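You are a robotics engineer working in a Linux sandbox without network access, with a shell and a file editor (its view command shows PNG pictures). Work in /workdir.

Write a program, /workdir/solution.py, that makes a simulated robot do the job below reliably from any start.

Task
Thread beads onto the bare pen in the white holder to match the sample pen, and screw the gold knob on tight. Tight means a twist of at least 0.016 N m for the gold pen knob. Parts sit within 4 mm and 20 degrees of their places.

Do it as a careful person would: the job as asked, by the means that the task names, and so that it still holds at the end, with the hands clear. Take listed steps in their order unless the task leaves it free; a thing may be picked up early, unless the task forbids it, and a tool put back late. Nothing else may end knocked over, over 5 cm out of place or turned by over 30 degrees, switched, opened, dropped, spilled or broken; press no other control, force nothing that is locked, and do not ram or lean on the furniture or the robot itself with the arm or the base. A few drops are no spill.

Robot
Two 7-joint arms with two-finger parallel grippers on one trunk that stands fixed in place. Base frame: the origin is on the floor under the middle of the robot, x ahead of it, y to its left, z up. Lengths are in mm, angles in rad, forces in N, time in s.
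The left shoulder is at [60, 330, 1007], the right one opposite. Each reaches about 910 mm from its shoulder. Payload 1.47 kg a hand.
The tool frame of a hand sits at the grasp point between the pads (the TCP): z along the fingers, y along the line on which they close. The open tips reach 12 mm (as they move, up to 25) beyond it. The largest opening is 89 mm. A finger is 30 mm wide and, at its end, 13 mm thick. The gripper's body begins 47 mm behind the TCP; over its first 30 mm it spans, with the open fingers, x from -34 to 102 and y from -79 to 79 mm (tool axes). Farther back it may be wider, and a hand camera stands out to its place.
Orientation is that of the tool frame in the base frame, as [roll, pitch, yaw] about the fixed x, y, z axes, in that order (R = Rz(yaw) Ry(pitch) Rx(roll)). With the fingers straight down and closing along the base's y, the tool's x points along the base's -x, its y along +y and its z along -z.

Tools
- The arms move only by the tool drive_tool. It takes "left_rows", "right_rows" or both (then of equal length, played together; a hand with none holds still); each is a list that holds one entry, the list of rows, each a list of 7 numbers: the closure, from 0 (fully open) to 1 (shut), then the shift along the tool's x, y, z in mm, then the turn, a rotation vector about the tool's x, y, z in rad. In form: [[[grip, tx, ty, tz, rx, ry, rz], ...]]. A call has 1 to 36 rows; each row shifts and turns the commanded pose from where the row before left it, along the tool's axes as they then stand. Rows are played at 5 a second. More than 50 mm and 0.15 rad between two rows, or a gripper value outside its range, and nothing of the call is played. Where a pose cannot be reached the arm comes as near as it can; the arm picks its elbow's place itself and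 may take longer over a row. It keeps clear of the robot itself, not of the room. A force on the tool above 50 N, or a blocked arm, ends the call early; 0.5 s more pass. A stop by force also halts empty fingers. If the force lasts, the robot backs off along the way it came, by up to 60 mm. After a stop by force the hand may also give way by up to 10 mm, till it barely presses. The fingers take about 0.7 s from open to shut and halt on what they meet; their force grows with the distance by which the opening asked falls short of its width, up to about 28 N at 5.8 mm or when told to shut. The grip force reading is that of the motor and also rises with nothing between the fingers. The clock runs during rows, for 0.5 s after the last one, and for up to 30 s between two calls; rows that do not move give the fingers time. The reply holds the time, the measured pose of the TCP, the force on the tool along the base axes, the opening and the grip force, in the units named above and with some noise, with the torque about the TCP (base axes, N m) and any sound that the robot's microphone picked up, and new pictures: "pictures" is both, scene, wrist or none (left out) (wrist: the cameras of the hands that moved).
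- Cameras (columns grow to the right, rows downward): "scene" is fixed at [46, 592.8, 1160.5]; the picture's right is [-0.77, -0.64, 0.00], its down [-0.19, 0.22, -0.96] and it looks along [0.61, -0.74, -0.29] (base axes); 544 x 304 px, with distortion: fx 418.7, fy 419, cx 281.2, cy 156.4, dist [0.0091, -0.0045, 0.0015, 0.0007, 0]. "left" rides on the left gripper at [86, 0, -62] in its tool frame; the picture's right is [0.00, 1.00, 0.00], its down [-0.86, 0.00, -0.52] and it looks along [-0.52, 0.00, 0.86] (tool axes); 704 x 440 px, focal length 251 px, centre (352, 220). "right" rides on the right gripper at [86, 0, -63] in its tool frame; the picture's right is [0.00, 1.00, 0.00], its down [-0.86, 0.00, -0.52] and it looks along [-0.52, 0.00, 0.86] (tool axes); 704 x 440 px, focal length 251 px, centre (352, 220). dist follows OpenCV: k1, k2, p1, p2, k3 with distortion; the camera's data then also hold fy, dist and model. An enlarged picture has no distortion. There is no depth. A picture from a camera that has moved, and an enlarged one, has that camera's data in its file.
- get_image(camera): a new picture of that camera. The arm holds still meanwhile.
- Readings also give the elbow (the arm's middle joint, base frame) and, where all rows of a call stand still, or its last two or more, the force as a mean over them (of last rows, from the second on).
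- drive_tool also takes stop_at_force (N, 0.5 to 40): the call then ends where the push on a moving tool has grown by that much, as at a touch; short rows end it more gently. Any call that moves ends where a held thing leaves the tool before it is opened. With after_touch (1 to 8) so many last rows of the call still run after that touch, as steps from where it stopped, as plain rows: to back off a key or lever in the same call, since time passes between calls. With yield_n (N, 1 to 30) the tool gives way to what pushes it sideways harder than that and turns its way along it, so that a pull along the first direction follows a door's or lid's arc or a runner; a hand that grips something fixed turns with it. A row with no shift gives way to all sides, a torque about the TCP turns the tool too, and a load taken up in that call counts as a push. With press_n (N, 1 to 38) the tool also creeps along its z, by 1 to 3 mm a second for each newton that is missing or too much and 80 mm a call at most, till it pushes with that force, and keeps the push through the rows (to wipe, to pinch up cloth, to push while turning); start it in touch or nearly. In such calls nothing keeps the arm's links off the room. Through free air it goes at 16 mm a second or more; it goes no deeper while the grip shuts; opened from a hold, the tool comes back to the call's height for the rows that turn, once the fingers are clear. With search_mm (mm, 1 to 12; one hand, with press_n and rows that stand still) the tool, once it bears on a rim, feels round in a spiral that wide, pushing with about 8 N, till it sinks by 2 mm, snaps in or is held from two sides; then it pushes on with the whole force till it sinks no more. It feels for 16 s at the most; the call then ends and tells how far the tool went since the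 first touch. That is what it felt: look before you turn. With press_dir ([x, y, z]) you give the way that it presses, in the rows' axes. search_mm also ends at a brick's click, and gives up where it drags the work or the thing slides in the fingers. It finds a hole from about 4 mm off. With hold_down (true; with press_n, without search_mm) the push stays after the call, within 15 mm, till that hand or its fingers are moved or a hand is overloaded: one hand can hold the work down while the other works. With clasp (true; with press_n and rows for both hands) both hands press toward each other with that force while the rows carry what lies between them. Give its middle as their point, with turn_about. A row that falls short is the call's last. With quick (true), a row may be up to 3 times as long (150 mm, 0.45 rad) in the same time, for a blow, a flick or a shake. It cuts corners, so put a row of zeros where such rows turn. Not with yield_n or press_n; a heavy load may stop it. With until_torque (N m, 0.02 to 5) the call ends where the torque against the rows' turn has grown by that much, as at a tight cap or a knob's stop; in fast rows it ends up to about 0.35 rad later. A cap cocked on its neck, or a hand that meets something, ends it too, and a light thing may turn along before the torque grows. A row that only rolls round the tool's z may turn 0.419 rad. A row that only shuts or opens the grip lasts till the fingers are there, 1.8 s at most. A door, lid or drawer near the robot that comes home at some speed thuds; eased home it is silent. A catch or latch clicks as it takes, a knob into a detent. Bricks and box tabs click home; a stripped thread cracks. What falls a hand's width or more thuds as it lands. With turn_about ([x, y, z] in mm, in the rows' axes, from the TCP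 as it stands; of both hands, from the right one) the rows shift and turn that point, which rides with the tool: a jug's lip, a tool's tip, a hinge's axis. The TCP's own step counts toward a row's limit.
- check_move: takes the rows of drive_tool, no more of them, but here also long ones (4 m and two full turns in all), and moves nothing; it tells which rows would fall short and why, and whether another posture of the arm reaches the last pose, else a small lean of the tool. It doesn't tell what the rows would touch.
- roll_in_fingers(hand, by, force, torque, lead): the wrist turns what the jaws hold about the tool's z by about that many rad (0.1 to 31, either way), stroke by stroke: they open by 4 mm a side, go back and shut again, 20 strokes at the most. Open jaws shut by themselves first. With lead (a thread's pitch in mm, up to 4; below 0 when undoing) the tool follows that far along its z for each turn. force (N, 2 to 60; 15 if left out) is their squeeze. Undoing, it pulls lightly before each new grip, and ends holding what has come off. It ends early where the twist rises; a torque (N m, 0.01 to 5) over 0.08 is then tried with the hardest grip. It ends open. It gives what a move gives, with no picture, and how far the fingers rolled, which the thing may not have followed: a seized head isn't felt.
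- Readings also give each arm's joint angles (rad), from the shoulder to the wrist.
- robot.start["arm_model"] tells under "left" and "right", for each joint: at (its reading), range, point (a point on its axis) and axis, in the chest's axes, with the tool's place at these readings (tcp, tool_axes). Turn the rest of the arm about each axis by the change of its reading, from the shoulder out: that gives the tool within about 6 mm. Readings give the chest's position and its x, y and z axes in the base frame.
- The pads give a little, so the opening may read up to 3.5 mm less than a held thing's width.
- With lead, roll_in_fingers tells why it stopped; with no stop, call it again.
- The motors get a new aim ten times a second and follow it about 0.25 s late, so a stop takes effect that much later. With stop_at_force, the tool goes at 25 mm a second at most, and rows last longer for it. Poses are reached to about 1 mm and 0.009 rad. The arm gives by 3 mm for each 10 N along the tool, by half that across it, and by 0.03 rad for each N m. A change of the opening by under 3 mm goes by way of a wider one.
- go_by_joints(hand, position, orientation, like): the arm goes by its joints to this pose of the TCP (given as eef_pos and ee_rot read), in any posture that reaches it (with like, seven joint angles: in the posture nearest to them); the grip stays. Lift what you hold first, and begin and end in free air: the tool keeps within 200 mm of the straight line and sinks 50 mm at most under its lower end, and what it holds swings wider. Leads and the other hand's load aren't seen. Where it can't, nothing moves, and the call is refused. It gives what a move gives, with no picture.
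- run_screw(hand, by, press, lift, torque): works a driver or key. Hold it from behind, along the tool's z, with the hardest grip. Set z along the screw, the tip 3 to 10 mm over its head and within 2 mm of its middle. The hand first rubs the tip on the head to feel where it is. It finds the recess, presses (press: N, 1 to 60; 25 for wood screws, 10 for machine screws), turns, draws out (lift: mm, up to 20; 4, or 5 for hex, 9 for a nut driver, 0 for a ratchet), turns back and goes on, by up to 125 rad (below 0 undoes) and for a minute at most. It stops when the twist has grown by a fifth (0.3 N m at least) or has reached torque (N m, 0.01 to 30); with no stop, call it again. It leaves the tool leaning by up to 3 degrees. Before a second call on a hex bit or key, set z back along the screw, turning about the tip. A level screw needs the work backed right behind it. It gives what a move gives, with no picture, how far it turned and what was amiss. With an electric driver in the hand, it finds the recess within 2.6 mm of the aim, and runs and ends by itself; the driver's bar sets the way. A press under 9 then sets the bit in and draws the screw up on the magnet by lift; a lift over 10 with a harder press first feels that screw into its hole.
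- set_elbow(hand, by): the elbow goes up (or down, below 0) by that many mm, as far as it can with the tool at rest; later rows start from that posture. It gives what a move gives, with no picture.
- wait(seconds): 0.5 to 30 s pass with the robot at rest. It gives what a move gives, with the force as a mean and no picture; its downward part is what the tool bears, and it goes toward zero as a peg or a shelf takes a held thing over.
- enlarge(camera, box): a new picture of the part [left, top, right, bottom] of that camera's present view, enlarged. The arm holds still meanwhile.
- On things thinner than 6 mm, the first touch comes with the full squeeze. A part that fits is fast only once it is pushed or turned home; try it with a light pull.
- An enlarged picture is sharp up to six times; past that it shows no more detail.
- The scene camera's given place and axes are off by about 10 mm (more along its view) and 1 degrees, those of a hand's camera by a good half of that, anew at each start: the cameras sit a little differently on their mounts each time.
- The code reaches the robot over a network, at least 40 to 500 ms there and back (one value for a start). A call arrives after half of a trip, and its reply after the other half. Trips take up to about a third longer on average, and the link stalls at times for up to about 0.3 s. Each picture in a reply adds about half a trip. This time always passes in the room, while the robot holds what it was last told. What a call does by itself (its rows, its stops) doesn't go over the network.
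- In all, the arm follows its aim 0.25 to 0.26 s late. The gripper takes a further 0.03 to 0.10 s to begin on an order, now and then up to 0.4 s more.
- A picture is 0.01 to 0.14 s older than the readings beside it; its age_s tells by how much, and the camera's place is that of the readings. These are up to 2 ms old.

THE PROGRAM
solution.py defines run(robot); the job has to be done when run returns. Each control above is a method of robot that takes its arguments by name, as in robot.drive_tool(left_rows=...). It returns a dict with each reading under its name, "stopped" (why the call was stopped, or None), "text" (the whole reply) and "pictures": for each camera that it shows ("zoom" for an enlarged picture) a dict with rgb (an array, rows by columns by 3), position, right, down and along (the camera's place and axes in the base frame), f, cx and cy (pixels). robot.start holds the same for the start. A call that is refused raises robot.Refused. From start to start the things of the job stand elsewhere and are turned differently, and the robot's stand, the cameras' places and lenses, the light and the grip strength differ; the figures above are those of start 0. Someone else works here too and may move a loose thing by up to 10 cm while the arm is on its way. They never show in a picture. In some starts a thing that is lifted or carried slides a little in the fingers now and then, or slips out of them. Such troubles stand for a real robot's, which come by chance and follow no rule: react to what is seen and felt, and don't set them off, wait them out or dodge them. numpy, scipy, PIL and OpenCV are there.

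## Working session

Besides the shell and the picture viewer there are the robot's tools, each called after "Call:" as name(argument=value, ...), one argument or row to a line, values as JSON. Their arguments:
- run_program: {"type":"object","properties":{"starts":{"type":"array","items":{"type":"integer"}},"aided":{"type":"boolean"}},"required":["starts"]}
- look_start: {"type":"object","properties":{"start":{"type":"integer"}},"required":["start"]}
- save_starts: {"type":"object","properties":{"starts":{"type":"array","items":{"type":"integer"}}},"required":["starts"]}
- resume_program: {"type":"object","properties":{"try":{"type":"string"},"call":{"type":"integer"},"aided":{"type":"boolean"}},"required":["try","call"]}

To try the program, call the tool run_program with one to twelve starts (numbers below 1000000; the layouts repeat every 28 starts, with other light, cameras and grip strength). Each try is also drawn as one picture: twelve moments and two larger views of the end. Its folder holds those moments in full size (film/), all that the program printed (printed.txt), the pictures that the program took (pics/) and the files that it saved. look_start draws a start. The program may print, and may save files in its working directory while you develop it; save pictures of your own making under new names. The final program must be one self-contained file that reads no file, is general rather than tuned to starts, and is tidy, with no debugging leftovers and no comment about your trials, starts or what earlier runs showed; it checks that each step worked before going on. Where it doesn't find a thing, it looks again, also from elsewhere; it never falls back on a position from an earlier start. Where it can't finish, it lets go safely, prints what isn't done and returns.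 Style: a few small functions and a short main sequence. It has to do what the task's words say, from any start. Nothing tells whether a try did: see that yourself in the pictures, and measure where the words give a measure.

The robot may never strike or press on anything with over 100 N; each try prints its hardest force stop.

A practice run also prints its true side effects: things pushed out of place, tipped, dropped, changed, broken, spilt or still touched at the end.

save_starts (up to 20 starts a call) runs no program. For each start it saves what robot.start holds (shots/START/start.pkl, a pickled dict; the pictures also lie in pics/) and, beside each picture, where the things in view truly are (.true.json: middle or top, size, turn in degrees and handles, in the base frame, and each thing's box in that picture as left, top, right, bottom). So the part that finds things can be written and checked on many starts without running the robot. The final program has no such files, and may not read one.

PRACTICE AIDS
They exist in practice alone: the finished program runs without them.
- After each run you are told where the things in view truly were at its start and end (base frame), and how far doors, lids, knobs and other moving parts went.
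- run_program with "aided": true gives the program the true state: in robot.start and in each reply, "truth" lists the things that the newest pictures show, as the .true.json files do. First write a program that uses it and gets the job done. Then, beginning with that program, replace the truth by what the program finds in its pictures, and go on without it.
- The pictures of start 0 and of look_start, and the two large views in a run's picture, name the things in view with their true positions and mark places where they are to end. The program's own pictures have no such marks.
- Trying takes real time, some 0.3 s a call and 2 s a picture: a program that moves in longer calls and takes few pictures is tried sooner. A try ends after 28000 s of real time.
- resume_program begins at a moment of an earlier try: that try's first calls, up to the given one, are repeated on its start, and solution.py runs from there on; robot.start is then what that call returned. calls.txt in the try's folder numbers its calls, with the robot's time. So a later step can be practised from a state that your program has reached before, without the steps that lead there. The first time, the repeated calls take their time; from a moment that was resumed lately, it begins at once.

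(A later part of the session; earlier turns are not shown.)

```bash
cd /workdir && cat src/g_plan.py src/h_task.py
```

```text
# ---------------------------------------------------------------- the desk and where the hands go on it

# Hand poses (x, y, z, heading, tilt) from which the left camera sees the table; the right one's are mirrored.
SURVEY = [(500, 220, 1060, -10, 35), (620, 340, 1050, -75, 42), (680, 170, 1040, -60, 20),
          (560, 40, 1050, 15, 22), (470, 60, 1050, -25, 45)]
PLAY = 12       # the fingers come down this much wider than a part
TILTS = [-90, -20, -10, 0, 5, 10, 15, 20, 25, 30, 35, 40, 45, 55, 65, 75, 90]   # of a hand against a hole (degrees)
SIDES = [-11, -8, -4, 0, 4, 8, 11]                                              # of a part from the pads' middle
DRAG = 55       # how far a part that no hand can grip is drawn
DETOUR = 16     # the effort at which it pays to set a part aside and take it anew


def stack_top(beads):
    return COLLAR_Z + sum(kind.shape.height for kind in beads)


class Desk:
    """The two arms and what is known of the things on the desk."""

    def __init__(self, robot):
        self.arms = left, right = Arm(robot, "left"), Arm(robot, "right")
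        left.other, right.other = right, left
        self.threaded, self.spots = [], {}
        self.board = self.pen = self.sample = None

    def overviews(self):
        """Views of the whole table, each time from slightly other places. The first ones calibrate the cameras."""
        views = []
        for arm in self.arms:
            pictures = []
            for x, y, z, heading, tilt in SURVEY:
                aside = 0 if arm.mount is None else rng.uniform(-25, 25)
                if arm.travel(Pose(np.array([x, arm.sign * y + aside, z]), lean(arm.sign * heading, tilt))):
                    pictures.append(arm.picture([100, 0, 604, 315]))
            if len(pictures) < 3:
                raise GiveUp(f"the {arm.side} hand cannot look over the table")
            if arm.mount is None:
                arm.mount, arm.grey = calibrate(pictures), table_grey(pictures)
            views += [View(picture, arm.mount, arm.grey) for picture in pictures]
        return views

    def survey(self, kinds=(), pens=False):
        """Look for these kinds of parts afresh, and for the board and the pens if asked."""
        views = self.overviews()
        if pens:
            self.board = find_board(views)
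            self.pen, self.sample = find_pens(views, stack_top(self.threaded), self.pen and (self.pen, self.sample))
        tops = [TopView(views, support + 7) for support in (TABLE, BOARD) if kinds]
        self.spots.update({kind: spots(kind, views, tops, self.board) for kind in kinds})

    def obstacles(self, but=None):
        parts = [[*places[0], kind.shape.radius + 1] for kind, places in self.spots.items() if kind is not but]
        return np.vstack([pen_balls(self.pen, stack_top(self.threaded)), pen_balls(self.sample), *parts])

    def hidden(self, point, eyes):
        """For each eye: whether a pen stands between it and the point."""
        offs = np.array([pen.at(z) - point for pen in (self.pen, self.sample) for z in range(30, 190, 10)])
        offs = offs[length(offs[:, :2]) > 40]
        return length(np.cross(unit(eyes - point)[:, None], offs)).min(1) < 20

    def views_of(self, point, slant, tilt, factor):
        """Views of a point from above, slanting by so many degrees; each is taken from another side."""
        headings = np.arange(-120, 121, 30)
        R = lean(headings, tilt)
        away = rot(np.radians(headings)[:, None] * UP) @ [-np.tan(np.radians(slant)), 0, 1]
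        eyes = point + away * (1020 + (R[0] @ EYE)[2] - point[2])
        p = eyes - R @ EYE
        costs = np.array([arm.effort(p, R, self.obstacles(), OPEN) + 9 * self.hidden(point, eyes)
                          + length(arm.pose.p - point) / 200 for arm in self.arms])
        for which, i in zip(*np.unravel_index(np.argsort(costs, None), costs.shape)):
            arm = self.arms[which]
            if np.isfinite(costs[which, i]) and arm.travel(Pose(p[i], R[i])):
                yield arm.zoom(point, factor)


def round_rod(pen, held, height):
    """Hand poses in steps of 10 degrees round a pen that bring a held part onto its axis at this height."""
    R = pen.R @ rot(np.radians(np.arange(0, 360, 10))[:, None] * UP) @ held.R.T
    return pen.at(height) - R @ held.p, R


def rod_efforts(desk, arm, held):
    """How hard it is to thread a held part from each side. The camera has to see it from above."""
    p, R = round_rod(desk.pen, held, TIP_Z - 15)
    in_sight = held.axis[2] < -0.15 and held.axis[0] > -0.45
    return arm.effort(p, R, pen_balls(desk.sample), 34) + (0 if in_sight else np.inf)


def in_hand(tilt):
    """A part's pose in a hand that leans by so much against its hole, with the TCP on the hole's axis."""
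    R = lean(0, tilt).T
    return Pose(-R[:, 2] * 11 / max(abs(R[0, 2]), 11 / 19), R)


def underside(kind, part):
    return part.p[2] + (kind.shape.points @ part.R[2]).min()


def grasps(kind, part, board):
    """Hand poses on a part with the pads just clear of the ground: p, R, tilt, how far the part is within the pads."""
    across = kind.first + 90 + np.arange(0, 360, 360 / kind.grips)
    heading, flip, tilt, side = grid(across, [0] if kind is KNOB else [0, 180], TILTS, SIDES).T
    R = part.R @ lean(heading, tilt + flip)
    if kind is KNOB and abs(part.axis[2]) < 0.3:    # a lying knob may be taken by its ends
        turn, slope, offset = grid([-90, 90], range(0, 46, 15), SIDES).T
        R = np.r_[R, lean(np.angle(part.axis @ [1, 1j, 0], deg=True) + turn, slope)]
        tilt, side = np.r_[tilt, 0 * turn + 90], np.r_[side, offset]
    keep = (R[:, 2, 2] < -0.65) & (abs(R[:, 2, 1]) < 0.5)
    R, tilt, side = R[keep], tilt[keep], side[keep]
    p = part.p - side[:, None] * R[..., 0] - 18 * R[..., 2]
    tips = box_points(hand_boxes(kind.width + PLAY)[:2], 9) @ R.transpose(0, 2, 1)
    for _ in range(2):
        points = p[:, None] + tips
        ground = np.maximum(np.where(off_board(board, points) > 1.5, TABLE, BOARD), underside(kind, part))
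        p = p + R[..., 2] * (np.maximum(ground + 1 - points[..., 2], 0).max(1) / R[:, 2, 2])[:, None]
    return p, R, tilt, np.minimum(25 - ((part.p - p) * R[..., 2]).sum(1), 15 - abs(side))


def cheapest(arms, costs, p, R):
    """The arm and the pose with the least cost, or None. There is a row of costs for each arm."""
    which, i = np.unravel_index(np.argmin(costs), np.shape(costs))
    note('   cheapest', np.min(costs), which)
    return (arms[which], Pose(p[i], R[i])) if np.isfinite(np.min(costs)) else None


def plan_grasp(desk, kind, part, failed, stay=None):
    """The arm and hand pose that suit both taking the part and threading it, or None.

    Grasps like the failed ones are shunned, and those near the present pose of the arm `stay` are liked."""
    p, R, tilt, hold = grasps(kind, part, desk.board)
    costs = 2 * np.maximum(6 - hold, 0) ** 1.3 + abs(tilt - 10) / 15 + 5 * abs(R[:, 2, 1])
    costs = np.where(hold > (2.5 if kind.grips == 36 else 0.5), costs, np.inf)
    costs += 6 * desk.hidden(part.p, p + R @ EYE + PEEK * UP)
    costs += sum(4 * (R[..., 1] @ grasp.R[:, 1]) ** 10 for grasp in failed)
    totals = []
    for arm in desk.arms:
        at_rod = np.array([min(rod_efforts(desk, arm, in_hand(angle)).min(), DETOUR) for angle in TILTS])
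        total = costs + at_rod[np.searchsorted(TILTS, tilt)]
        if stay:
            total += 4 * (angle_between(R, stay.pose.R) if arm is stay else 2)
        usable = np.isfinite(total)
        total[usable] += arm.effort(p[usable], R[usable], desk.obstacles(but=kind), kind.width + PLAY)
        totals.append(total)
    if len(p): which, i = np.unravel_index(np.argmin(totals), np.shape(totals)); note('plan', kind.name, which, 'cost', np.min(totals), 'tilt', tilt[i], 'hold', hold[i], 'held', R[i].T @ (part.p - p[i]), 'roll', desk.arms[which].bearings(p[i], R[i])[1])
    return cheapest(desk.arms, totals, p, R) if len(p) else None


def crowding(desk, kind, places, axes=UP):
    """How poor these places are for a part: near things or the board's edge, or far or facing away from the arm."""
    balls = desk.obstacles(but=kind)
    gaps = length(places[:, None, :2] - balls[:, :2]) - balls[:, 3]
    from_edge = abs((abs((places - desk.board.p) @ desk.board.R)[:, :2] - BOARD_HALF).max(1))
    home = min((arm.shoulder for arm in desk.arms), key=lambda point: length(point - desk.pen.p)) - places
    return (15 * np.exp(-gaps / np.where(balls[:, 2] > BOARD + 15, 50, 20)).max(1) + 10 * np.exp(-from_edge / 15)
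            + length(home) / 40 - 8 * (axes * unit(home)).sum(-1))


def plan_set_down(desk, arm, kind, held):
    """The hand pose that sets a held part down on a free spot of the board, lying as it did."""
    part = arm.taken_at @ held
    x, y, turn = grid(range(-70, 71, 20), range(-140, 141, 20), np.radians(range(-150, 181, 30))).T
    places = desk.board.p + np.c_[x, y, 0 * x + part.p[2] - underside(kind, part)] @ desk.board.R.T
    R = rot(turn[:, None] * UP) @ arm.taken_at.R
    p = places - R @ held.p
    costs = arm.effort(p, R, desk.obstacles(but=kind), kind.width + PLAY) + crowding(desk, kind, places, R @ held.axis)
    return cheapest([arm], [costs], p, R)


def plan_drag(desk, kind, part):
    """The arm and the pose of its open hand with one finger beside a part, to draw it sideways into the open."""
    heading, tilt, side = grid(range(0, 360, 5), range(0, 36, 5), [-1, 1]).T
    R = lean(heading, tilt)
    way, ground = side[:, None] * R[..., 1], underside(kind, part)
    corner = np.r_[part.p[:2], ground + 1] - 4 * np.cross(R[..., 1], UP) + (OPEN / 2 - kind.shape.radius - 3) * way
    p = corner - R @ [-15, 0, 12]
    tips = p[:, None] + box_points(hand_boxes(OPEN)[:1]) @ R.transpose(0, 2, 1)
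    swept = np.hstack([tips, tips + DRAG * way[:, None], part.p + (DRAG + 10) * way[:, None]])
    blocked = (off_board(desk.board, swept).min(1) < 2) & (ground < BOARD - 1)
    costs = [sum(arm.effort(p + k * way, R, desk.obstacles(but=kind), OPEN) for k in (0, DRAG / 2, DRAG)) / 2
             + crowding(desk, kind, part.p + DRAG * way) + np.where(blocked, np.inf, 0) for arm in desk.arms]
    return cheapest(desk.arms, costs, p, R)


def plan_strokes(desk, knob):
    """The arm, its first pose on the knob and the angle (rad) through which it can turn the knob at a time."""
    options = []
    for arm, tilt in product(desk.arms, range(0, 61, 5)):
        p, R = round_rod(knob, in_hand(tilt), 0)
        effort = arm.effort(p, R, pen_balls(desk.sample), KNOB.width + PLAY)
        for first, steps in product(range(36), range(2, 25)):
            cost = effort[first - np.arange(steps + 1)].max() + 150 / steps + tilt / 6
            options.append((cost, arm, Pose(p[first], R[first]), np.radians(10 * steps)))
    cost, *plan = min(options, key=lambda option: option[0])
    note('strokes', cost, plan[0].side, plan[2], np.degrees(np.arccos(min(1, -plan[1].axis @ knob.axis))))
    if not np.isfinite(cost):
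        raise GiveUp("no hand can turn the knob")
    return plan


# ---------------------------------------------------------------- the job

GAP = 8                             # between a held part and the rod's tip before threading
NUDGES = [0, -1.2, 1.2, -2.4, 2.4]  # where the hole is tried, along the camera's heading
PITCH, THREAD = 0.7, 4.2            # pitch and length of the knob's thread


def read_sample(desk):
    """The beads of the sample pen from the bottom up; they have to fill the rod."""
    for _ in range(2):
        for view in islice(desk.views_of(desk.sample.at(110), 45, 50, 2.5), 4):
            order = beads_on(desk.sample, view, TIP_Z - 12)
            if len(set(order)) == len(order) and 3 < TIP_Z - stack_top(order) < 12:
                return order
        desk.survey(pens=True)
    raise GiveUp("the sample pen could not be read")


def find(desk, kind):
    """A close view of a loose part and its pose in that view."""
    for count, strictness in ((3, 1), (5, 1), (7, 0.87), (9, 0.75)):
        if count > 3:
            desk.survey([kind])
        for place in desk.spots[kind][:count]:
            for view in islice(desk.views_of(place, 25, 35, 6), 1):
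                if pose := locate(kind, view, place, strictness):
                    desk.spots[kind] = pose.p[None]
                    return view, pose
    raise GiveUp(f"the {kind.name} was not found")


def approach(desk, kind, failed):
    """Bring a hand over a part and look again. Gives the arm, the grasp and the part's pose, or None."""
    sightings = [find(desk, kind)]
    part = at_rest(kind, sightings, desk.board)
    plan = plan_grasp(desk, kind, part, failed)
    for _ in range(3):
        if not plan:
            return drag(desk, kind, part)
        arm, grasp = plan
        failed.append(grasp)
        arm.opening = kind.width + 30
        if not arm.travel(grasp.shifted(PEEK * UP)):
            return None
        view = arm.zoom(part.p)
        if not (pose := locate(kind, view, part.p, 0.7)):
            return None
        sightings.append((view, pose))
        part = at_rest(kind, sightings, desk.board)
        plan = plan_grasp(desk, kind, part, failed[:-1], stay=arm)
        if plan and plan[0] is arm and angle_between(plan[1].R, grasp.R) < 0.3:
            return *plan, part
    return None


def drag(desk, kind, part):
    """Draw a part that no hand can grip out of its corner with one finger."""
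    if not (plan := plan_drag(desk, kind, part)):
        raise GiveUp(f"no hand can reach the {kind.name}")
    arm, start = plan
    way = start.R[:, 1] * np.sign((start.p - part.p) @ start.R[:, 1])
    arm.opening = OPEN
    if arm.travel(start.shifted(PEEK * UP)) and arm.land(start):
        arm.feel(arm.aim, way, range(3, DRAG, 3), force=4)
        desk.spots[kind] = (part.p + max((arm.pose.p - start.p) @ way - 3, 0) * way)[None]
        arm.move(arm.aim.shifted(3 * UP - 4 * way))


def grip(arm, grasp, kind, part):
    """Come down on a part and grip it. Gives its pose in the hand, or None."""
    arm.opening = kind.width + PLAY
    if not arm.land(grasp):
        return None
    arm.set_width(kind.width - 5)
    if not arm.holds(kind):
        arm.set_width(kind.width + PLAY)
        return None
    arm.taken_at = arm.aim
    held = arm.pose.inverse() @ part
    upside_down = kind is not KNOB and held.axis[2] > 0
    return Pose(held.p * [1, 0, 1], held.R @ rot([np.pi * upside_down, 0, 0]))


def set_down(arm, pose):
    """Set what the hand holds down with the hand at this pose."""
    if arm.taken_at and arm.width > arm.opening + 1.5 and arm.travel(pose.shifted(PEEK * UP)):
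        arm.land(pose)
        arm.set_width(arm.width + PLAY)
    arm.taken_at = None


def pick(desk, kind):
    """Take a part in a way that lets it be threaded. Gives the arm and the part's pose in its hand."""
    failed = []
    for _ in range(8):
        if not (over := approach(desk, kind, failed)):
            continue
        arm, grasp, part = over
        if not (held := grip(arm, grasp, kind, part)):
            continue
        if np.isfinite(rod_efforts(desk, arm, held).min()):
            return arm, held
        _, spot = plan_set_down(desk, arm, kind, held) or (arm, grasp)
        set_down(arm, spot)
        desk.spots[kind], failed = (spot @ held).p[None], []
    raise GiveUp(f"the {kind.name} could not be picked up")


def find_tip(desk, arm, kind, held):
    """Carry a part over the bare pen and set the pen's place by its tip. Gives a hand pose there; None if it fell."""
    for attempt in range(5):
        p, R = round_rod(desk.pen, held, TIP_Z + 25)
        i = np.argmin(rod_efforts(desk, arm, held) + 2 * attempt * rng.random(len(p)))
        over, aside = Pose(arm.lifted(p[i], R[i]), R[i]), R[i, :, 1]
        views = []
        for go, side in ((arm.travel, -50), (arm.move, 50)):
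            if not (go(over.shifted(side * aside + 35 * np.cross(aside, UP))) and arm.holds(kind)):
                break
            views.append(arm.zoom(desk.pen.at(TIP_Z)))
        if not arm.holds(kind):
            return None
        if len(views) == 2 and (tip := rod_tip(views, desk.pen)) is not None:
            desk.pen = desk.pen.shifted(tip - desk.pen.at(TIP_Z))
            return over
        if attempt % 2:
            desk.survey(pens=True)
    raise GiveUp("the tip of the bare pen was not found")


def on_axis(hand, pen, held, height):
    """The pose nearest to that of the hand which has the held part upright on the pen's axis."""
    R = turn_onto(hand.R @ held.axis, pen.axis) @ hand.R
    return Pose(pen.at(height) - R @ held.p, R)


def line_ups(desk, kind):
    """Fetch a part and line it up over the rod, again and again until the caller is content.

    Yields the arm and the hand pose at which the part's lower end is level with the tip."""
    level = TIP_Z + kind.shape.height / 2
    for _ in range(5):
        arm, held = pick(desk, kind)
        for nudge in NUDGES:
            if not (over := find_tip(desk, arm, kind, held)):
                break
            arm.move(over, on_axis(over, desk.pen, held, level + GAP))
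            if not arm.holds(kind):
                break
            guess = arm.pose @ held
            seen = arm.pose.inverse() @ follow(kind, arm.zoom(guess.p, 5), guess)
            note('held', held.p, held.axis, 'seen', seen.p, seen.axis)
            start = on_axis(arm.aim, desk.pen, seen, level)
            start = start.shifted(nudge * np.cross(start.R[:, 1], desk.pen.axis))
            arm.move(start.shifted(5 * desk.pen.axis))
            if not arm.holds(kind):
                break
            yield arm, start
            if not arm.taken_at:
                break
            arm.move(start.shifted(GAP * desk.pen.axis), step=8)
        set_down(arm, arm.taken_at)
    raise GiveUp(f"the {kind.name} could not be put on the rod")


def release(arm, kind, pen):
    """Let go of a part on the rod and draw the hand up along the pen."""
    arm.set_width(kind.width + PLAY)
    arm.taken_at = None
    arm.move(arm.aim.shifted(45 * pen.axis), step=23)


def carries(desk, kind):
    """Whether the bare pen shows this bead on top of those threaded before."""
    views = islice(desk.views_of(desk.pen.at(110), 45, 50, 2.5), 4)
    return any(kind in beads_on(desk.pen, view, stack_top(desk.threaded + [kind]))[-2:] for view in views)


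def thread_bead(desk, kind):
    depth = min(kind.shape.height + 15, TIP_Z - stack_top(desk.threaded) - 4)
    for arm, start in line_ups(desk, kind):
        arm.feel(start, -desk.pen.axis, np.r_[-3:5:1.2, np.linspace(7, depth, 6)], force=3.5)
        note('depth', (start.p - arm.pose.p) @ desk.pen.axis, depth)
        if (start.p - arm.pose.p) @ desk.pen.axis > 7 or not arm.holds(kind):
            release(arm, kind, desk.pen)
            if carries(desk, kind):
                break
    desk.threaded.append(kind)
    del desk.spots[kind]


def screwed(knob, hand, angle, step, press=0.0):
    """The poses of a hand that turns clockwise about the knob's axis, down its thread and a little deeper."""
    local = knob.inverse() @ hand
    return [knob @ Pose(-(press + PITCH * turn / (2 * np.pi)) * UP, rot(-turn * UP)) @ local
            for turn in np.linspace(0, angle, int(abs(angle) / step) + 2)]


def start_knob(desk):
    """Set the knob on the rod and turn it till a light pull no longer lifts it. Gives its pose."""
    for arm, start in line_ups(desk, KNOB):
        knob = Pose(desk.pen.at(TIP_Z + KNOB.shape.height / 2 - 1.5), desk.pen.R)
        if arm.feel(start, -knob.axis, np.r_[-3:6:0.7]):
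            continue
        note('knob depth', (start.p - arm.pose.p) @ knob.axis)
        arm.move(*screwed(knob, arm.aim, 0.2, 0.05))
        seated = arm.aim
        if not arm.feel(seated, knob.axis, np.r_[0.6:5:0.6], force=3) and arm.holds(KNOB):
            arm.move(seated.shifted(0.7 * knob.axis))
            release(arm, KNOB, desk.pen)
            return knob


def tighten_knob(desk, knob):
    """Turn the knob stroke by stroke, pressing the holder down, until the twist rises and then rises further."""
    arm, first, sweep = plan_strokes(desk, knob)
    step = 0.3 / (1 + 2.5 * length(first.axis + knob.axis))
    loose = 2 * np.pi * THREAD / PITCH - 1.8
    arm.opening = KNOB.width + PLAY
    if not (arm.travel(first.shifted(22 * knob.axis)) and arm.feel(first, knob.axis, (4, 2, 0))):
        raise GiveUp("the knob could not be reached")
    turned = 0.0
    while turned < 1.6 * loose:
        arm.set_width(KNOB.width - 5)
        if not arm.holds(KNOB):
            raise GiveUp("the knob is not on the rod")
        hand = first.shifted(-min(PITCH * turned / (2 * np.pi), THREAD) * knob.axis)
        if turned < loose - 0.2:
            free = arm.move(*screwed(knob, hand, min(sweep, loose - turned), step, 1.2), quick=True, until_torque=0.06)
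        else:
            free = arm.move(*screwed(knob, hand, sweep - 0.35, 0.06, 1.2), until_torque=0.025)
        tight = not free and not arm.move(*screwed(knob, arm.aim, 0.35, 0.025), until_torque=0.04)
        angle = (rotvec(hand.R @ arm.pose.R.T) @ knob.axis + 0.5) % (2 * np.pi) - 0.5
        turned += angle
        note('stroke', turned, angle, free, tight)
        if tight:
            return release(arm, KNOB, desk.pen)
        arm.set_width(KNOB.width + PLAY)
        arm.move(*screwed(knob, hand, angle, 1.4 * step)[::-1], quick=True)
    raise GiveUp("the knob did not come tight")


def run(robot):
    desk = Desk(robot)
    left_to_do = "threading the beads and screwing the knob on"
    try:
        desk.survey(BEADS + [KNOB], pens=True)
        for kind in read_sample(desk):
            thread_bead(desk, kind)
        left_to_do = "screwing the knob on"
        tighten_knob(desk, start_knob(desk))
    except (GiveUp, robot.Refused) as reason:
        print(f"Not done: {left_to_do} ({reason}).")
    for arm in desk.arms:
        set_down(arm, arm.taken_at)
        if arm.opening < KNOB.width:
            arm.set_width(KNOB.width + PLAY)
        arm.park()
```

```bash
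cd /workdir && cat dev/debug.py dev/exp.py lg.py rl.py z5.py; ls runs/023_start0 runs/023_start0/pics | head -30
```

```text
# ======== development hooks
import pickle, time, traceback
np.set_printoptions(precision=2, suppress=True, linewidth=200)
_LOG, _F, _S = [], open('debug.txt', 'w'), dict(t=0, truth={}, n=0)
def _fmt(x): return f'{x:.2f}' if isinstance(x, float) else str(x)
def note(*a): print(f"[{_S['n']} {_S['t']:.0f}s]", *map(_fmt, a), file=_F, flush=True)
class _Robot:
    def __init__(s, r): s.r, s.start, s.Refused = r, r.start, r.Refused
    def __getattr__(s, name):
        def call(**k):
            try: r = getattr(s.r, name)(**k)
            except s.Refused as e: note('REFUSED', name, str(e)[:200], k if name == 'go_by_joints' else ''); raise
            _S['n'] += 1; _S['t'] = r.get('time_s', _S['t'])
            for t in r.get('truth') or []:
                if 'size' in t: _S['truth'][t['name']] = t
            extra = [l for l in r['text'].split('\n') if any(w in l for w in ('sound', 'heard', 'short', 'microphone'))]
            if name == 'drive_tool':
                side = 'left' if 'left_rows' in k else 'right'; _S['last'] = r
                if r['stopped']: note('   stopped', str(r['stopped'])[:70], np.array(r[side + '_force']), np.array(r[side + '_moment']))
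            if extra: note('   text', extra)
            return r
        return call
def _keep(v): return dict(png=v.png, eye=v.eye, axes=v.axes, f=v.f, centre=v.centre, grey=v.grey, n=v.n)
_vi = View.__init__
def _init(s, picture, mount=np.zeros(6), grey=np.zeros(3)):
    _vi(s, picture, mount, grey); s.grey = grey; s.n = _S['n']; s.rgb = picture['rgb']
View.__init__ = _init
View.png = property(lambda s: cv2.imencode('.png', s.rgb)[1])
def _plain(x):
    if isinstance(x, View): return _keep(x)
    if isinstance(x, Pose): return ('pose', x.p, x.R)
    if isinstance(x, Kind): return x.name
    if isinstance(x, (list, tuple)): return [_plain(y) for y in x]
    return x
def _show(x):
    if isinstance(x, Pose): return f'{x.p} ax{x.axis}'
    if isinstance(x, (list, tuple)): return ' '.join(_show(y) for y in x)
    if isinstance(x, Kind): return x.name[:3]
    return _fmt(x)
def _wrap(name, keep=True):
    f = globals()[name]
    def g(*a):
        r = f(*a); tr = ''
        key = 'bare pen stand' if name == 'rod_tip' else a[0].name.replace('gold', 'gold pen') if isinstance(a[0], Kind) else None
        if key in _S['truth']: t = _S['truth'][key]; tr = f"TRUE {t['centre']} tilt {t['tilt']}"
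        note('  ' + name, '->', _show(r), tr)
        if keep: _LOG.append((name, _plain(a), _plain(r), _S['truth'].get(key)))
        return r
    globals()[name] = g
for _n in ('locate', 'follow', 'rod_tip', 'beads_on'): _wrap(_n)
for _n in ('at_rest', 'find_pens', 'find_board'): _wrap(_n, False)
_sw = Arm.set_width
def _set_width(s, w):
    _sw(s, w)
    if w < 16.1: note('   width', s.side, w, '->', s.width, _S['last'][s.side + '_gripper_force'], np.array(_S['last'][s.side + '_force']), 'at', s.pose.p)
Arm.set_width = _set_width
_pl = Arm.play
def _play(s, rows, goal, **k):
    ok = _pl(s, rows, goal, **k)
    if not ok and not _S['last']['stopped']: note('   OFF', s.side, s.pose.p - goal.p, float(angle_between(s.pose.R, goal.R)))
    return ok
Arm.play = _play
_sv = Desk.survey
def _survey(s, *a, **k):
    note('SURVEY', k); _sv(s, *a, **k); note('  spots', {k.name[:3]: p[0].round().tolist() for k, p in s.spots.items()}, [a.mount for a in s.arms])
Desk.survey = _survey
_run = run
def run(robot):
    try: _run(_Robot(robot))
    except Exception: note(traceback.format_exc()); print(traceback.format_exc()[-600:])
    note('END'); pickle.dump(_LOG, open('log.pkl', 'wb'))


def tighten_knob(desk, knob):
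    arm, first, sweep = plan_strokes(desk, knob)
    step = 0.3 / (1 + 2.5 * length(first.axis + knob.axis))
    def truth(tag, *more):
        arm.picture([250, 120, 454, 248]); a, b = _S['truth']['bare pen stand'], _S['truth']['gold pen knob']
        note('X', tag, turned, 'pen', a['centre'], a['yaw'], a['tilt'], 'knob', b['centre'], b['yaw'], *more)
        return a['yaw']
    def felt():
        r = arm.robot.wait(seconds=1.5)
        return 'M', f"{np.array(r[arm.side + '_moment']) @ knob.axis:.3f}", np.array(r[arm.side + '_force'])
    arm.opening = KNOB.width + PLAY
    arm.travel(first.shifted(22 * knob.axis)) and arm.feel(first, knob.axis, (4, 2, 0))
    turned, loose, yaw0 = 0.0, 36.2, None
    truth('begin', *felt())
    while turned < 39.5:
        arm.set_width(KNOB.width - 5)
        hand = first.shifted(-min(PITCH * turned / (2 * np.pi), THREAD) * knob.axis)
        if turned < loose - 0.2:
            free = arm.move(*screwed(knob, hand, min(sweep, loose - turned), step, 1.2), quick=True, until_torque=0.12)
            turned += (rotvec(hand.R @ arm.pose.R.T) @ knob.axis + 0.5) % (2 * np.pi) - 0.5
            truth('fast', np.array(_S['last'][arm.side + '_force']))
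        else:
            t0 = turned
            for pose in screwed(knob, hand, sweep, 0.1, 1.2):
                free = arm.move(pose, until_torque=0.025)
                turned = t0 + (rotvec(hand.R @ arm.pose.R.T) @ knob.axis + 0.5) % (2 * np.pi) - 0.5
                yaw = truth('fine', free, *felt())
                yaw0 = yaw if yaw0 is None else yaw0
                if abs((yaw - yaw0 + 180) % 360 - 180) > 14 or turned > 39.5:
                    release(arm, KNOB, desk.pen); truth('end'); return
        angle = (rotvec(hand.R @ arm.pose.R.T) @ knob.axis + 0.5) % (2 * np.pi) - 0.5
        arm.set_width(KNOB.width + PLAY)
        arm.move(*screwed(knob, hand, angle, 1.4 * step)[::-1], quick=True)
import sys,re
# compact log: lg.py run [from_call [to_call]] 
run=sys.argv[1]; a=int(sys.argv[2]) if len(sys.argv)>2 else 0; b=int(sys.argv[3]) if len(sys.argv)>3 else 10**6
skip=('cheapest','find_board','spots')
for l in open(f'runs/{run}/debug.txt'):
    m=re.match(r'\[(\d+) (\d+)s\]\s*(.*)',l)
    if not m: print(l.rstrip()); continue
    n=int(m[1]); t=m[3]
    if not a<=n<=b or t.startswith(skip): continue
    t=re.sub(r'stopped stopped in (row \d+) \((\w)\w+ hand\): the (\w+).*?(\[.*)',r'STOP \1 \2 \3 \4',t)
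    t=re.sub(r'(\d\.\d)\d+',r'\1',t) if not t.startswith(('stroke','STOP')) and 'ax[' not in t and 'held' not in t else t
    t=re.sub(r'\s+',' ',t).replace('[ ','[').replace(' ]',']').replace('.0,',',').replace('.0]',']').replace(' bead','').replace('round ','').replace('hexagon ','')
    print(n,t[:170])
from ev import *
KINDS={k.name:k for k in BEADS+[KNOB]}
def unplain(x):
    if isinstance(x,dict) and 'png' in x:
        rgb=cv2.imdecode(x['png'],1); a=x['axes']
        v=View(dict(rgb=rgb,position=x['eye'],right=a[:,0],down=a[:,1],along=a[:,2],f=x['f'],cx=x['centre'][0]+.5,cy=x['centre'][1]+.5),grey=x['grey']); v.rgb=rgb; v.n=x['n']; return v
    if isinstance(x,tuple) and len(x)==3 and x[0]=='pose': return Pose(x[1],x[2])
    if isinstance(x,str): return KINDS.get(x,x)
    if isinstance(x,list): return [unplain(y) for y in x]
    return x
def entries(run,name):
    for n,a,r,t in pickle.load(open(f'{run}/log.pkl','rb')):
        if n==name: yield unplain(a),unplain(r),t
def vcrop(v,shape,pose,half=14,size=190,g=.55):
    c=v.pixels(pose.p); h=half*v.f/((pose.p-v.eye)@v.axes[:,2]); k=size/(2*h); off=c-h
    im=cv2.warpAffine(np.ascontiguousarray(v.rgb[...,::-1]),np.array([[k,0,(-off[0]+.5)*k-.5],[0,k,(-off[1]+.5)*k-.5]]),(size,size),flags=cv2.INTER_CUBIC)
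    im=np.uint8(255*(im/255)**g)
    if shape is not None: draw(im,shape,v,pose,k,off)
    return im
if __name__=='__main__':
    ims=[];L=[]
    for run in sys.argv[2:]:
        if 'f' in sys.argv[1]:
            for (k,v,g),r,t in entries(run,'follow'): ims.append(vcrop(v,k.shape,r,15,200)); L.append(v.n)
        if 'r' in sys.argv[1]:
            for (vs,pen),r,t in entries(run,'rod_tip'):
                for v in vs: ims.append(vcrop(v,ROD_END,Pose(r if r is not None else pen.at(TIP_Z),pen.R),9,200)); L.append(v.n)
        if 'l' in sys.argv[1]:
            for (k,v,p),r,t in entries(run,'locate'): ims.append(vcrop(v,k.shape if r else None,r or Pose(p),18,200)); L.append(v.n)
    mont(ims,7,labels=L)
from rl import *
# z5.py name start:n,n,n ...
ims=[];L=[]
for arg in sys.argv[2:]:
    s,ns=arg.split(':'); ns=[int(n) for n in ns.split(',')]
    run=f'runs/{s}' if '_' in s else sorted(glob.glob(f'runs/*_start{s}'))[-1]
    for (k,v,p),r,t in entries(run,'locate'):
        if v.n in ns: ims.append(vcrop(v,k.shape if r else None,r or Pose(p),float(sys.argv[1]),200,.7)); L.append(f'{s[-5:]}:{v.n}')
    for (k,v,g),r,t in entries(run,'follow'):
        if v.n in ns: ims.append(vcrop(v,k.shape,r,15,200)); L.append(f'{s[-5:]}:{v.n}')
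    for (vs,pen),r,t in entries(run,'rod_tip'):
        if vs[-1].n in ns:
            for v in vs: ims.append(vcrop(v,ROD_END,Pose(r if r is not None else pen.at(TIP_Z),pen.R),9,200)); L.append(f'{s[-5:]}:{v.n}')
mont(ims,7,labels=L)
runs/023_start0:
calls.txt
debug.txt
film.png
log.pkl
printed.txt
solution.pyls: cannot access 'runs/023_start0/pics': No such file or directory
```

```bash
cd /workdir && for s in 6 22 21 27 10; do echo "== $s"; grep -E '\] (X|strokes)' runs/023_start$s/debug.txt | cut -c1-220 | awk 'NR<=3 || NR%3==0' | head -28; done
```

```text
== 6
[398 636s] strokes 19.68 left 2.27 30.00
[405 646s] X begin 0.00 pen [675.0, 7.0, 844.0] -84.00 0 knob [675.0, 7.0, 937.0] -13.00 M -0.040 [ 0.2 -0.6  0.9]
[408 653s] X fast 2.27 pen [676.0, 7.0, 844.0] -84.00 0 knob [676.0, 7.0, 936.0] -145.00 [ 0.  -0.3 -0.5]
[423 684s] X fast 9.07 pen [676.0, 4.0, 844.0] -90.00 0 knob [676.0, 5.0, 936.0] -174.00 [ 0.2 -0.9  0.5]
[438 716s] X fast 15.88 pen [676.0, 6.0, 844.0] -90.00 0 knob [676.0, 6.0, 935.0] 157.00 [ 1.7 -0.7  2.9]
[453 748s] X fast 22.68 pen [676.0, 6.0, 844.0] -91.00 0 knob [676.0, 6.0, 934.0] 126.00 [1.9 0.7 2.4]
[468 781s] X fast 29.47 pen [676.0, 6.0, 844.0] -92.00 0 knob [676.0, 6.0, 933.0] 97.00 [ 0.  -2.1  3.6]
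[483 813s] X fast 36.20 pen [677.0, 6.0, 844.0] -95.00 0 knob [677.0, 6.0, 933.0] 70.00 [1.3 1.2 1.1]
[495 828s] X fine 36.39 pen [677.0, 7.0, 844.0] -93.00 0 knob [677.0, 7.0, 933.0] 59.00 True M -0.010 [ 1.4 -0.5  2.7]
[504 838s] X fine 36.69 pen [678.0, 7.0, 844.0] -93.00 0 knob [678.0, 7.0, 933.0] 42.00 True M -0.040 [-1.7  0.3  5.1]
[513 848s] X fine 36.98 pen [678.0, 6.0, 844.0] -93.00 0 knob [678.0, 6.0, 933.0] 25.00 True M 0.020 [-0.8  0.2  6. ]
[522 857s] X fine 37.28 pen [678.0, 6.0, 844.0] -93.00 0 knob [678.0, 6.0, 932.0] 7.00 True M -0.030 [-1.9  2.7  6.6]
[531 867s] X fine 37.38 pen [679.0, 6.0, 845.0] -91.00 1 knob [678.0, 5.0, 933.0] 1.00 False M 0.040 [ 0.9  0.  -0.2]
[540 877s] X fine 37.49 pen [680.0, 3.0, 845.0] -92.00 2 knob [677.0, 2.0, 933.0] -6.00 False M 0.030 [ 0.4 -0.4 -0.2]
[549 887s] X fine 37.57 pen [679.0, 1.0, 845.0] -94.00 1 knob [677.0, 1.0, 933.0] -11.00 False M 0.020 [ 1.  -0.3  0.3]
[558 897s] X fine 37.66 pen [679.0, 0.0, 845.0] -98.00 2 knob [677.0, 0.0, 933.0] -16.00 False M 0.030 [0.2 0.4 0.3]
[570 911s] X fine 37.86 pen [677.0, 4.0, 845.0] -108.00 3 knob [678.0, 8.0, 934.0] -26.00 True M -0.010 [-0.3 -0.1 -0.2]
== 22
[290 453s] strokes 26.58 right 1.57 50.00
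[297 463s] X begin 0.00 pen [771.0, -38.0, 844.0] -131.00 0 knob [771.0, -38.0, 937.0] -128.00 M -0.020 [ 0.5  0.8 -0.1]
[300 471s] X fast 1.57 pen [770.0, -38.0, 844.0] -131.00 1 knob [770.0, -37.0, 937.0] 143.00 [-0.6 -1.3  3.2]
[315 506s] X fast 6.28 pen [770.0, -36.0, 844.0] -137.00 1 knob [769.0, -35.0, 936.0] -125.00 [ 1.2 -0.3  1.1]
[330 541s] X fast 11.00 pen [770.0, -37.0, 844.0] -137.00 0 knob [770.0, -37.0, 936.0] -36.00 [ 1.5 -0.5  3. ]
[345 578s] X fast 15.72 pen [768.0, -35.0, 845.0] -156.00 0 knob [768.0, -35.0, 936.0] 54.00 [-0.5  0.5 -0.9]
[360 610s] X fast 20.43 pen [771.0, -36.0, 844.0] -157.00 0 knob [771.0, -37.0, 935.0] 144.00 [-1.9  1.2  2.8]
[375 646s] X fast 25.14 pen [773.0, -37.0, 844.0] -158.00 1 knob [773.0, -38.0, 934.0] -126.00 [-0.8 -0.2  1.8]
[390 681s] X fast 29.85 pen [772.0, -37.0, 844.0] -160.00 0 knob [771.0, -37.0, 934.0] -35.00 [1.4 1.  3.5]
[405 715s] X fast 34.57 pen [770.0, -37.0, 844.0] -163.00 0 knob [770.0, -37.0, 933.0] 54.00 [ 1.2 -1.1  3.4]
[418 739s] X fine 36.17 pen [771.0, -36.0, 844.0] -162.00 0 knob [771.0, -37.0, 933.0] -37.00 False M 0.010 [-0.7  0.5 -0.5]
[427 749s] X fine 36.23 pen [770.0, -36.0, 845.0] -157.00 1 knob [771.0, -38.0, 933.0] -41.00 False M -0.000 [-1.6  0.9  0.2]
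[436 759s] X fine 36.30 pen [769.0, -38.0, 845.0] -154.00 2 knob [771.0, -40.0, 934.0] -45.00 False M -0.000 [-0.5  0.7 -1.1]
[445 769s] X fine 36.37 pen [770.0, -40.0, 845.0] -152.00 2 knob [772.0, -42.0, 934.0] -49.00 False M -0.010 [-1.2  0.3 -0.5]
[454 778s] X fine 36.44 pen [770.0, -42.0, 845.0] -150.00 2 knob [772.0, -44.0, 934.0] -53.00 False M 0.020 [-0.5  0.  -0.1]
[463 788s] X fine 36.51 pen [771.0, -44.0, 845.0] -148.00 2 knob [773.0, -47.0, 934.0] -57.00 False M 0.050 [-1.3  0.6  0.6]
[475 801s] X end 36.53 pen [768.0, -42.0, 844.0] -147.00 0 knob [768.0, -42.0, 933.0] -58.00
== 21
[447 836s] strokes 31.50 left 1.40 60.00
[454 848s] X begin 0.00 pen [813.0, 21.0, 844.0] 157.00 1 knob [815.0, 21.0, 937.0] -71.00 M 0.000 [ 0.7  0.8 -0.2]
[457 854s] X fast 1.39 pen [812.0, 21.0, 844.0] 157.00 1 knob [813.0, 20.0, 937.0] -149.00 [0.6 0.3 2.3]
[472 887s] X fast 4.04 pen [812.0, 21.0, 844.0] 157.00 1 knob [813.0, 21.0, 936.0] 59.00 [-0.6 -1.1  0.1]
[487 919s] X fast 6.65 pen [812.0, 22.0, 844.0] 152.00 2 knob [815.0, 21.0, 936.0] -88.00 [-1.5  1.2 -0.8]
[502 950s] X fast 9.21 pen [811.0, 22.0, 844.0] 151.00 1 knob [813.0, 21.0, 936.0] 126.00 [-0.8  1.7  1.7]
[517 982s] X fast 11.71 pen [812.0, 22.0, 844.0] 138.00 2 knob [815.0, 21.0, 936.0] -21.00 [-0.6  0.7  0. ]
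[532 1010s] X fast 13.12 pen [810.0, 22.0, 844.0] 138.00 0 knob [810.0, 22.0, 935.0] -105.00 [-0.3  0.6  0.1]
[547 1038s] X fast 14.89 pen [811.0, 22.0, 844.0] 137.00 0 knob [811.0, 22.0, 935.0] 151.00 [-0.9  0.1  0.9]
[562 1073s] X fast 18.47 pen [811.0, 21.0, 844.0] 135.00 0 knob [811.0, 21.0, 935.0] -52.00 [ 0.6 -1.8  3.4]
[577 1108s] X fast 20.97 pen [811.0, 23.0, 844.0] 126.00 0 knob [811.0, 22.0, 934.0] 164.00 [ 0.2  0.4 -1.2]
[592 1138s] X fast 23.57 pen [812.0, 22.0, 844.0] 126.00 0 knob [812.0, 21.0, 934.0] 14.00 [-0.9  1.3  2.4]
[607 1173s] X fast 26.47 pen [810.0, 22.0, 844.0] 125.00 0 knob [810.0, 22.0, 934.0] -162.00 [ 0.4 -2.   2.5]
[622 1203s] X fast 27.83 pen [812.0, 21.0, 844.0] 122.00 0 knob [812.0, 21.0, 934.0] 118.00 [1.5 0.4 0.9]
[637 1231s] X fast 29.57 pen [811.0, 20.0, 844.0] 120.00 0 knob [811.0, 21.0, 934.0] 22.00 [-0.3 -1.   1. ]
[652 1260s] X fast 31.83 pen [812.0, 20.0, 844.0] 119.00 1 knob [813.0, 20.0, 933.0] -103.00 [ 0.4 -0.8  2.1]
[667 1297s] X fast 36.03 pen [812.0, 21.0, 844.0] 118.00 1 knob [813.0, 21.0, 933.0] 17.00 [ 1.2 -0.4  2.5]
[678 1317s] X fine 36.06 pen [815.0, 23.0, 845.0] 115.00 1 knob [814.0, 21.0, 934.0] 15.00 False M 0.002 [-0.7  2.   0.5]
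[687 1329s] X fine 36.11 pen [815.0, 21.0, 845.0] 115.00 2 knob [814.0, 18.0, 934.0] 14.00 False M -0.020 [0.2 0.9 0.3]
[696 1342s] X fine 36.14 pen [815.0, 21.0, 846.0] 115.00 3 knob [814.0, 17.0, 935.0] 14.00 False M 0.030 [-0.1  0.8  0.2]
[705 1354s] X fine 36.18 pen [815.0, 20.0, 846.0] 117.00 3 knob [814.0, 15.0, 935.0] 19.00 False M 0.010 [0.7 0.9 0.7]
[714 1367s] X fine 36.25 pen [815.0, 16.0, 846.0] 114.00 2 knob [814.0, 12.0, 935.0] 20.00 False M 0.001 [0.  1.3 0.6]
[726 1384s] X fine 36.28 pen [815.0, 20.0, 844.0] 115.00 0 knob [815.0, 20.0, 933.0] 24.00 False M 0.040 [0.8 0.  0.3]
[735 1396s] X fine 36.31 pen [815.0, 20.0, 844.0] 117.00 0 knob [814.0, 19.0, 933.0] 26.00 False M -0.029 [1.  0.9 1. ]
[744 1409s] X fine 36.37 pen [817.0, 20.0, 846.0] 120.00 2 knob [815.0, 16.0, 935.0] 26.00 False M -0.018 [0.1 1.8 0.3]
[753 1422s] X fine 36.42 pen [816.0, 17.0, 845.0] 121.00 2 knob [815.0, 15.0, 934.0] 24.00 False M -0.010 [ 0.6  0.9 -0.4]
[762 1434s] X fine 36.46 pen [815.0, 16.0, 845.0] 122.00 2 knob [815.0, 14.0, 934.0] 21.00 False M -0.019 [-0.3  1.2  0.8]
[774 1452s] X fine 36.50 pen [815.0, 20.0, 844.0] 123.00 0 knob [814.0, 20.0, 933.0] 21.00 False M -0.010 [ 0.7 -0.9 -0.3]
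== 27
[413 677s] strokes 9.35 right 4.01 0.00
[420 688s] X begin 0.00 pen [493.0, -285.0, 841.0] 107.00 8 knob [493.0, -298.0, 933.0] 132.00 M -0.012 [-0.5  0.  -0.5]
[423 693s] X fast 4.02 pen [492.0, -285.0, 841.0] 106.00 8 knob [493.0, -297.0, 932.0] -102.00 [ 1.2 -0.8  2.9]
[438 722s] X fast 16.08 pen [491.0, -287.0, 842.0] 100.00 5 knob [494.0, -295.0, 933.0] -66.00 [-0.6 -1.6  3.5]
[453 749s] X fast 28.13 pen [490.0, -289.0, 846.0] 108.00 5 knob [499.0, -289.0, 935.0] 72.00 [ 0.  -1.   2.3]
[469 776s] X fine 36.17 pen [474.0, -307.0, 841.0] 104.00 12 knob [478.0, -325.0, 928.0] 159.00 True M 0.016 [0.6 0.1 0.5]
[478 787s] X fine 36.45 pen [475.0, -306.0, 840.0] 98.00 9 knob [477.0, -320.0, 928.0] 170.00 True M 0.006 [ 0.5 -0.3 -0.9]
[487 797s] X fine 36.75 pen [475.0, -305.0, 840.0] 98.00 9 knob [477.0, -318.0, 928.0] 174.00 True M -0.010 [0.2 0.3 0.4]
[496 807s] X fine 37.04 pen [476.0, -304.0, 839.0] 92.00 6 knob [475.0, -313.0, 928.0] 169.00 True M 0.018 [ 0.5  0.3 -0.4]
[505 817s] X end 37.24 pen [478.0, -297.0, 836.0] 89.00 0 knob [478.0, -297.0, 925.0] 180.00
== 10
[314 493s] strokes 28.42 left 1.57 60.00
[321 503s] X begin 0.00 pen [728.0, 18.0, 843.0] -87.00 5 knob [736.0, 18.0, 935.0] -41.00 M 0.024 [-0.1 -0.4  0.5]
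[324 508s] X fast 0.51 pen [727.0, 20.0, 844.0] -87.00 4 knob [733.0, 23.0, 936.0] -65.00 [0.6 0.9 1.5]
[339 533s] X fast 3.19 pen [728.0, 22.0, 846.0] -87.00 4 knob [734.0, 25.0, 938.0] 154.00 [ 0.7 -0.5  0.3]
[354 550s] X fast 3.90 pen [725.0, 19.0, 844.0] -87.00 1 knob [727.0, 19.0, 936.0] 153.00 [ 0.6  1.4 -0.9]
[369 576s] X fast 7.09 pen [724.0, 21.0, 844.0] -86.00 0 knob [724.0, 21.0, 936.0] 66.00 [0.3 1.3 0.1]
[384 599s] X fast 9.33 pen [724.0, 22.0, 844.0] -85.00 0 knob [724.0, 22.0, 936.0] -4.00 [0.3 0.4 1.3]
[399 628s] X fast 12.88 pen [724.0, 23.0, 844.0] -84.00 0 knob [724.0, 23.0, 936.0] -88.00 [-0.2  0.9 -0.4]
[414 651s] X fast 14.83 pen [725.0, 23.0, 844.0] -84.00 0 knob [725.0, 23.0, 936.0] -152.00 [0.2 0.7 0.4]
[429 674s] X fast 17.26 pen [726.0, 32.0, 847.0] -85.00 6 knob [727.0, 42.0, 938.0] 179.00 [-1.4 -1.2  2.7]
[444 699s] X fast 19.93 pen [725.0, 32.0, 847.0] -84.00 5 knob [724.0, 39.0, 938.0] 129.00 [ 1.5 -1.3  3.9]
[459 726s] X fast 22.57 pen [726.0, 25.0, 844.0] -85.00 0 knob [726.0, 25.0, 936.0] 89.00 [1.3 1.8 0.4]
[474 750s] X fast 25.20 pen [726.0, 23.0, 844.0] -87.00 0 knob [726.0, 23.0, 936.0] 27.00 [ 1.4 -0.6  0.6]
[489 776s] X fast 28.88 pen [726.0, 34.0, 847.0] -87.00 6 knob [726.0, 44.0, 938.0] -11.00 [ 0.6 -0.9  3.8]
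[504 803s] X fast 31.50 pen [729.0, 25.0, 844.0] -88.00 0 knob [728.0, 25.0, 935.0] -102.00 [1.1 2.  1.2]
[519 829s] X fast 34.88 pen [729.0, 28.0, 846.0] -91.00 3 knob [729.0, 33.0, 936.0] 128.00 [ 1.2 -0.7  2.9]
[535 853s] X fine 36.19 pen [725.0, 23.0, 845.0] -92.00 3 knob [721.0, 23.0, 936.0] 40.00 True M -0.019 [ 1.4 -0.4  1.4]
[544 862s] X fine 36.27 pen [726.0, 23.0, 845.0] -93.00 2 knob [724.0, 23.0, 936.0] 56.00 False M -0.034 [1.1 0.1 2.2]
[553 872s] X fine 36.33 pen [727.0, 19.0, 845.0] -93.00 2 knob [726.0, 16.0, 936.0] 60.00 False M -0.000 [1.3 0.8 1. ]
[562 881s] X fine 36.42 pen [725.0, 21.0, 845.0] -94.00 3 knob [721.0, 22.0, 936.0] 55.00 False M 0.012 [ 0.5 -0.9  0.6]
[571 890s] X fine 36.48 pen [725.0, 21.0, 845.0] -94.00 2 knob [721.0, 21.0, 936.0] 50.00 False M -0.066 [0.5 1.1 0.8]
[580 900s] X fine 36.56 pen [726.0, 20.0, 845.0] -94.00 1 knob [725.0, 18.0, 935.0] 30.00 False M -0.010 [1.3 0.2 1. ]
[592 913s] X fine 36.61 pen [727.0, 16.0, 845.0] -94.00 3 knob [727.0, 12.0, 936.0] 22.00 False M -0.014 [ 0.   1.1 -1.1]
[601 922s] X fine 36.69 pen [726.0, 18.0, 845.0] -94.00 1 knob [725.0, 16.0, 936.0] 15.00 False M -0.061 [1.1 0.6 0.3]
[610 932s] X fine 36.76 pen [727.0, 16.0, 845.0] -96.00 1 knob [726.0, 14.0, 936.0] 13.00 False M 0.005 [0.9 0.7 0. ]
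[619 941s] X fine 36.84 pen [727.0, 15.0, 845.0] -97.00 1 knob [727.0, 14.0, 935.0] 14.00 False M -0.058 [1.1 1.6 0.5]
[628 950s] X fine 36.92 pen [727.0, 14.0, 845.0] -97.00 1 knob [727.0, 13.0, 935.0] 19.00 False M -0.012 [1.  0.2 1.6]
[637 960s] X fine 37.00 pen [727.0, 15.0, 844.0] -98.00 0 knob [727.0, 15.0, 935.0] 4.00 False M -0.027 [1.7 0.5 0.8]
```

```bash
cd /workdir && python lg.py 023_start22 405 475 | cut -c1-150 | head -60; grep -c OFF runs/023_start2[12]/debug.txt; sed -n 410,425p runs/023_start22/calls.txt | cut -c1-260
```

```text
405 X fast 34.5 pen [770, -37, 844] -163.0 0 knob [770, -37, 933] 54.0 [1.2 -1.1 3.4]
408 width right 11 -> 15.3 11.2 [0.4 -0.6 0.] at [771.2 -35.4 945.7]
410 X fast 36.1 pen [770, -37, 844] -162.0 1 knob [769, -36, 933] -36.0 [1.2 -1.1 1.2]
413 width right 11 -> 15.5 11.0 [-1.1 0.6 1.] at [771.4 -35.8 944.8]
415 X fine 36.1 pen [770, -37, 844] -162.0 0 knob [771, -37, 933] -36.0 True M -0.0 [-0.8 -0.3 0.9]
416 STOP row 1 r torque [-0.7 0.9 -0.7] [-0.02 0.04 0.02]
418 X fine 36.1 pen [771, -36, 844] -162.0 0 knob [771, -37, 933] -37.0 False M 0.0 [-0.7 0.5 -0.5]
419 STOP row 2 r torque [-1.1 0.4 0.8] [-0.05 0.02 0.]
421 X fine 36.1 pen [770, -37, 845] -160.0 1 knob [771, -38, 933] -39.0 False M 0.0 [-2.1 0.7 0.7]
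422 STOP row 2 r torque [-1.1 1.2 0.1] [-0.1 -0.08 0.]
424 X fine 36.2 pen [770, -36, 845] -158.0 1 knob [771, -38, 933] -40.0 False M 0.0 [-0.5 0.8 0.3]
425 STOP row 2 r torque [-1.3 0.8 -0.3] [-0.03 -0.03 -0.03]
427 X fine 36.2 pen [770, -36, 845] -157.0 1 knob [771, -38, 933] -41.0 False M -0.0 [-1.6 0.9 0.2]
428 STOP row 2 r torque [-0.9 2. 0.2] [-0.09 -0.04 -0.02]
430 X fine 36.2 pen [769, -37, 845] -156.0 2 knob [771, -39, 934] -42.0 False M 0.0 [-1.2 -0.3 0.1]
431 STOP row 2 r torque [0.2 0.4 0.] [-0.11 -0.01 -0.02]
433 X fine 36.2 pen [769, -38, 845] -155.0 2 knob [771, -40, 934] -44.0 False M -0.0 [-1.1 0.3 1.1]
434 STOP row 2 r torque [-0.5 0.5 0.6] [-0.05 0.03 -0.03]
436 X fine 36.3 pen [769, -38, 845] -154.0 2 knob [771, -40, 934] -45.0 False M -0.0 [-0.5 0.7 -1.1]
437 STOP row 2 r torque [-0.1 -0.2 -0.3] [-0.08 -0.01 -0.05]
439 X fine 36.3 pen [769, -39, 845] -153.0 2 knob [772, -41, 934] -46.0 False M -0.0 [-1.2 0.2 0.3]
440 STOP row 2 r torque [-0.4 0.7 -0.2] [-0.12 -0.06 -0.05]
442 X fine 36.3 pen [769, -40, 845] -152.0 2 knob [772, -41, 934] -48.0 False M -0.0 [-0.4 1.1 0.2]
443 STOP row 2 r torque [-0.5 0.1 -0.3] [-0.08 -0.02 -0.01]
445 X fine 36.3 pen [770, -40, 845] -152.0 2 knob [772, -42, 934] -49.0 False M -0.0 [-1.2 0.3 -0.5]
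446 STOP row 2 r torque [-0.8 -0.2 -0.5] [-0.03 0.02 0.]
448 X fine 36.3 pen [770, -40, 845] -152.0 2 knob [772, -42, 934] -50.0 False M -0.0 [-0.7 -0.2 0.]
449 STOP row 2 r torque [0.4 -0.4 1.8] [-0.11 -0.07 0.]
451 X fine 36.4 pen [770, -41, 845] -152.0 2 knob [772, -43, 934] -52.0 False M -0.0 [-0.6 0.3 0.7]
452 STOP row 2 r torque [-0.3 0.7 0.2] [-0.12 -0.08 -0.01]
454 X fine 36.4 pen [770, -42, 845] -150.0 2 knob [772, -44, 934] -53.0 False M 0.0 [-0.5 0. -0.1]
455 STOP row 2 r torque [0.3 1.4 -0.7] [-0.06 -0.07 0.01]
457 X fine 36.4 pen [770, -42, 845] -150.0 2 knob [773, -45, 934] -54.0 False M -0.0 [-0.3 -0.2 0.7]
458 STOP row 2 r torque [-0.6 1.1 0.] [-0.1 -0.07 -0.02]
460 X fine 36.4 pen [770, -43, 845] -149.0 2 knob [772, -46, 934] -56.0 False M 0.0 [-1.1 0.3 1.6]
461 STOP row 2 r torque [-1.1 0.5 0.4] [-0.12 -0.04 -0.03]
463 X fine 36.5 pen [771, -44, 845] -148.0 2 knob [773, -47, 934] -57.0 False M 0.0 [-1.3 0.6 0.6]
466 width right 11 -> 15.2 10.8 [-0.6 0.6 1.2] at [771.2 -37.4 945.1]
469 X fine 36.5 pen [769, -42, 844] -148.0 0 knob [769, -42, 933] -57.0 True M 0.0 [-1.4 0.9 3.7]
470 STOP row 1 r torque [-1. 0.2 1.3] [-0.1 -0.01 -0.01]
472 X fine 36.5 pen [769, -43, 844] -147.0 0 knob [769, -43, 933] -58.0 False M -0.0 [-0.8 0.6 0.1]
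475 X end 36.5 pen [768, -42, 844] -147.0 0 knob [768, -42, 933] -58.0
runs/023_start21/debug.txt:6
runs/023_start22/debug.txt:4
410 726.0 s enlarge
411 727.3 s drive_tool
412 731.3 s drive_tool
413 733.6 s drive_tool
414 735.7 s wait
415 735.9 s enlarge
416 736.9 s drive_tool
417 739.0 s wait
418 739.1 s enlarge
419 740.1 s drive_tool
420 742.3 s wait
421 742.4 s enlarge
422 743.4 s drive_tool
423 745.6 s wait
424 745.7 s enlarge
425 746.7 s drive_tool
```

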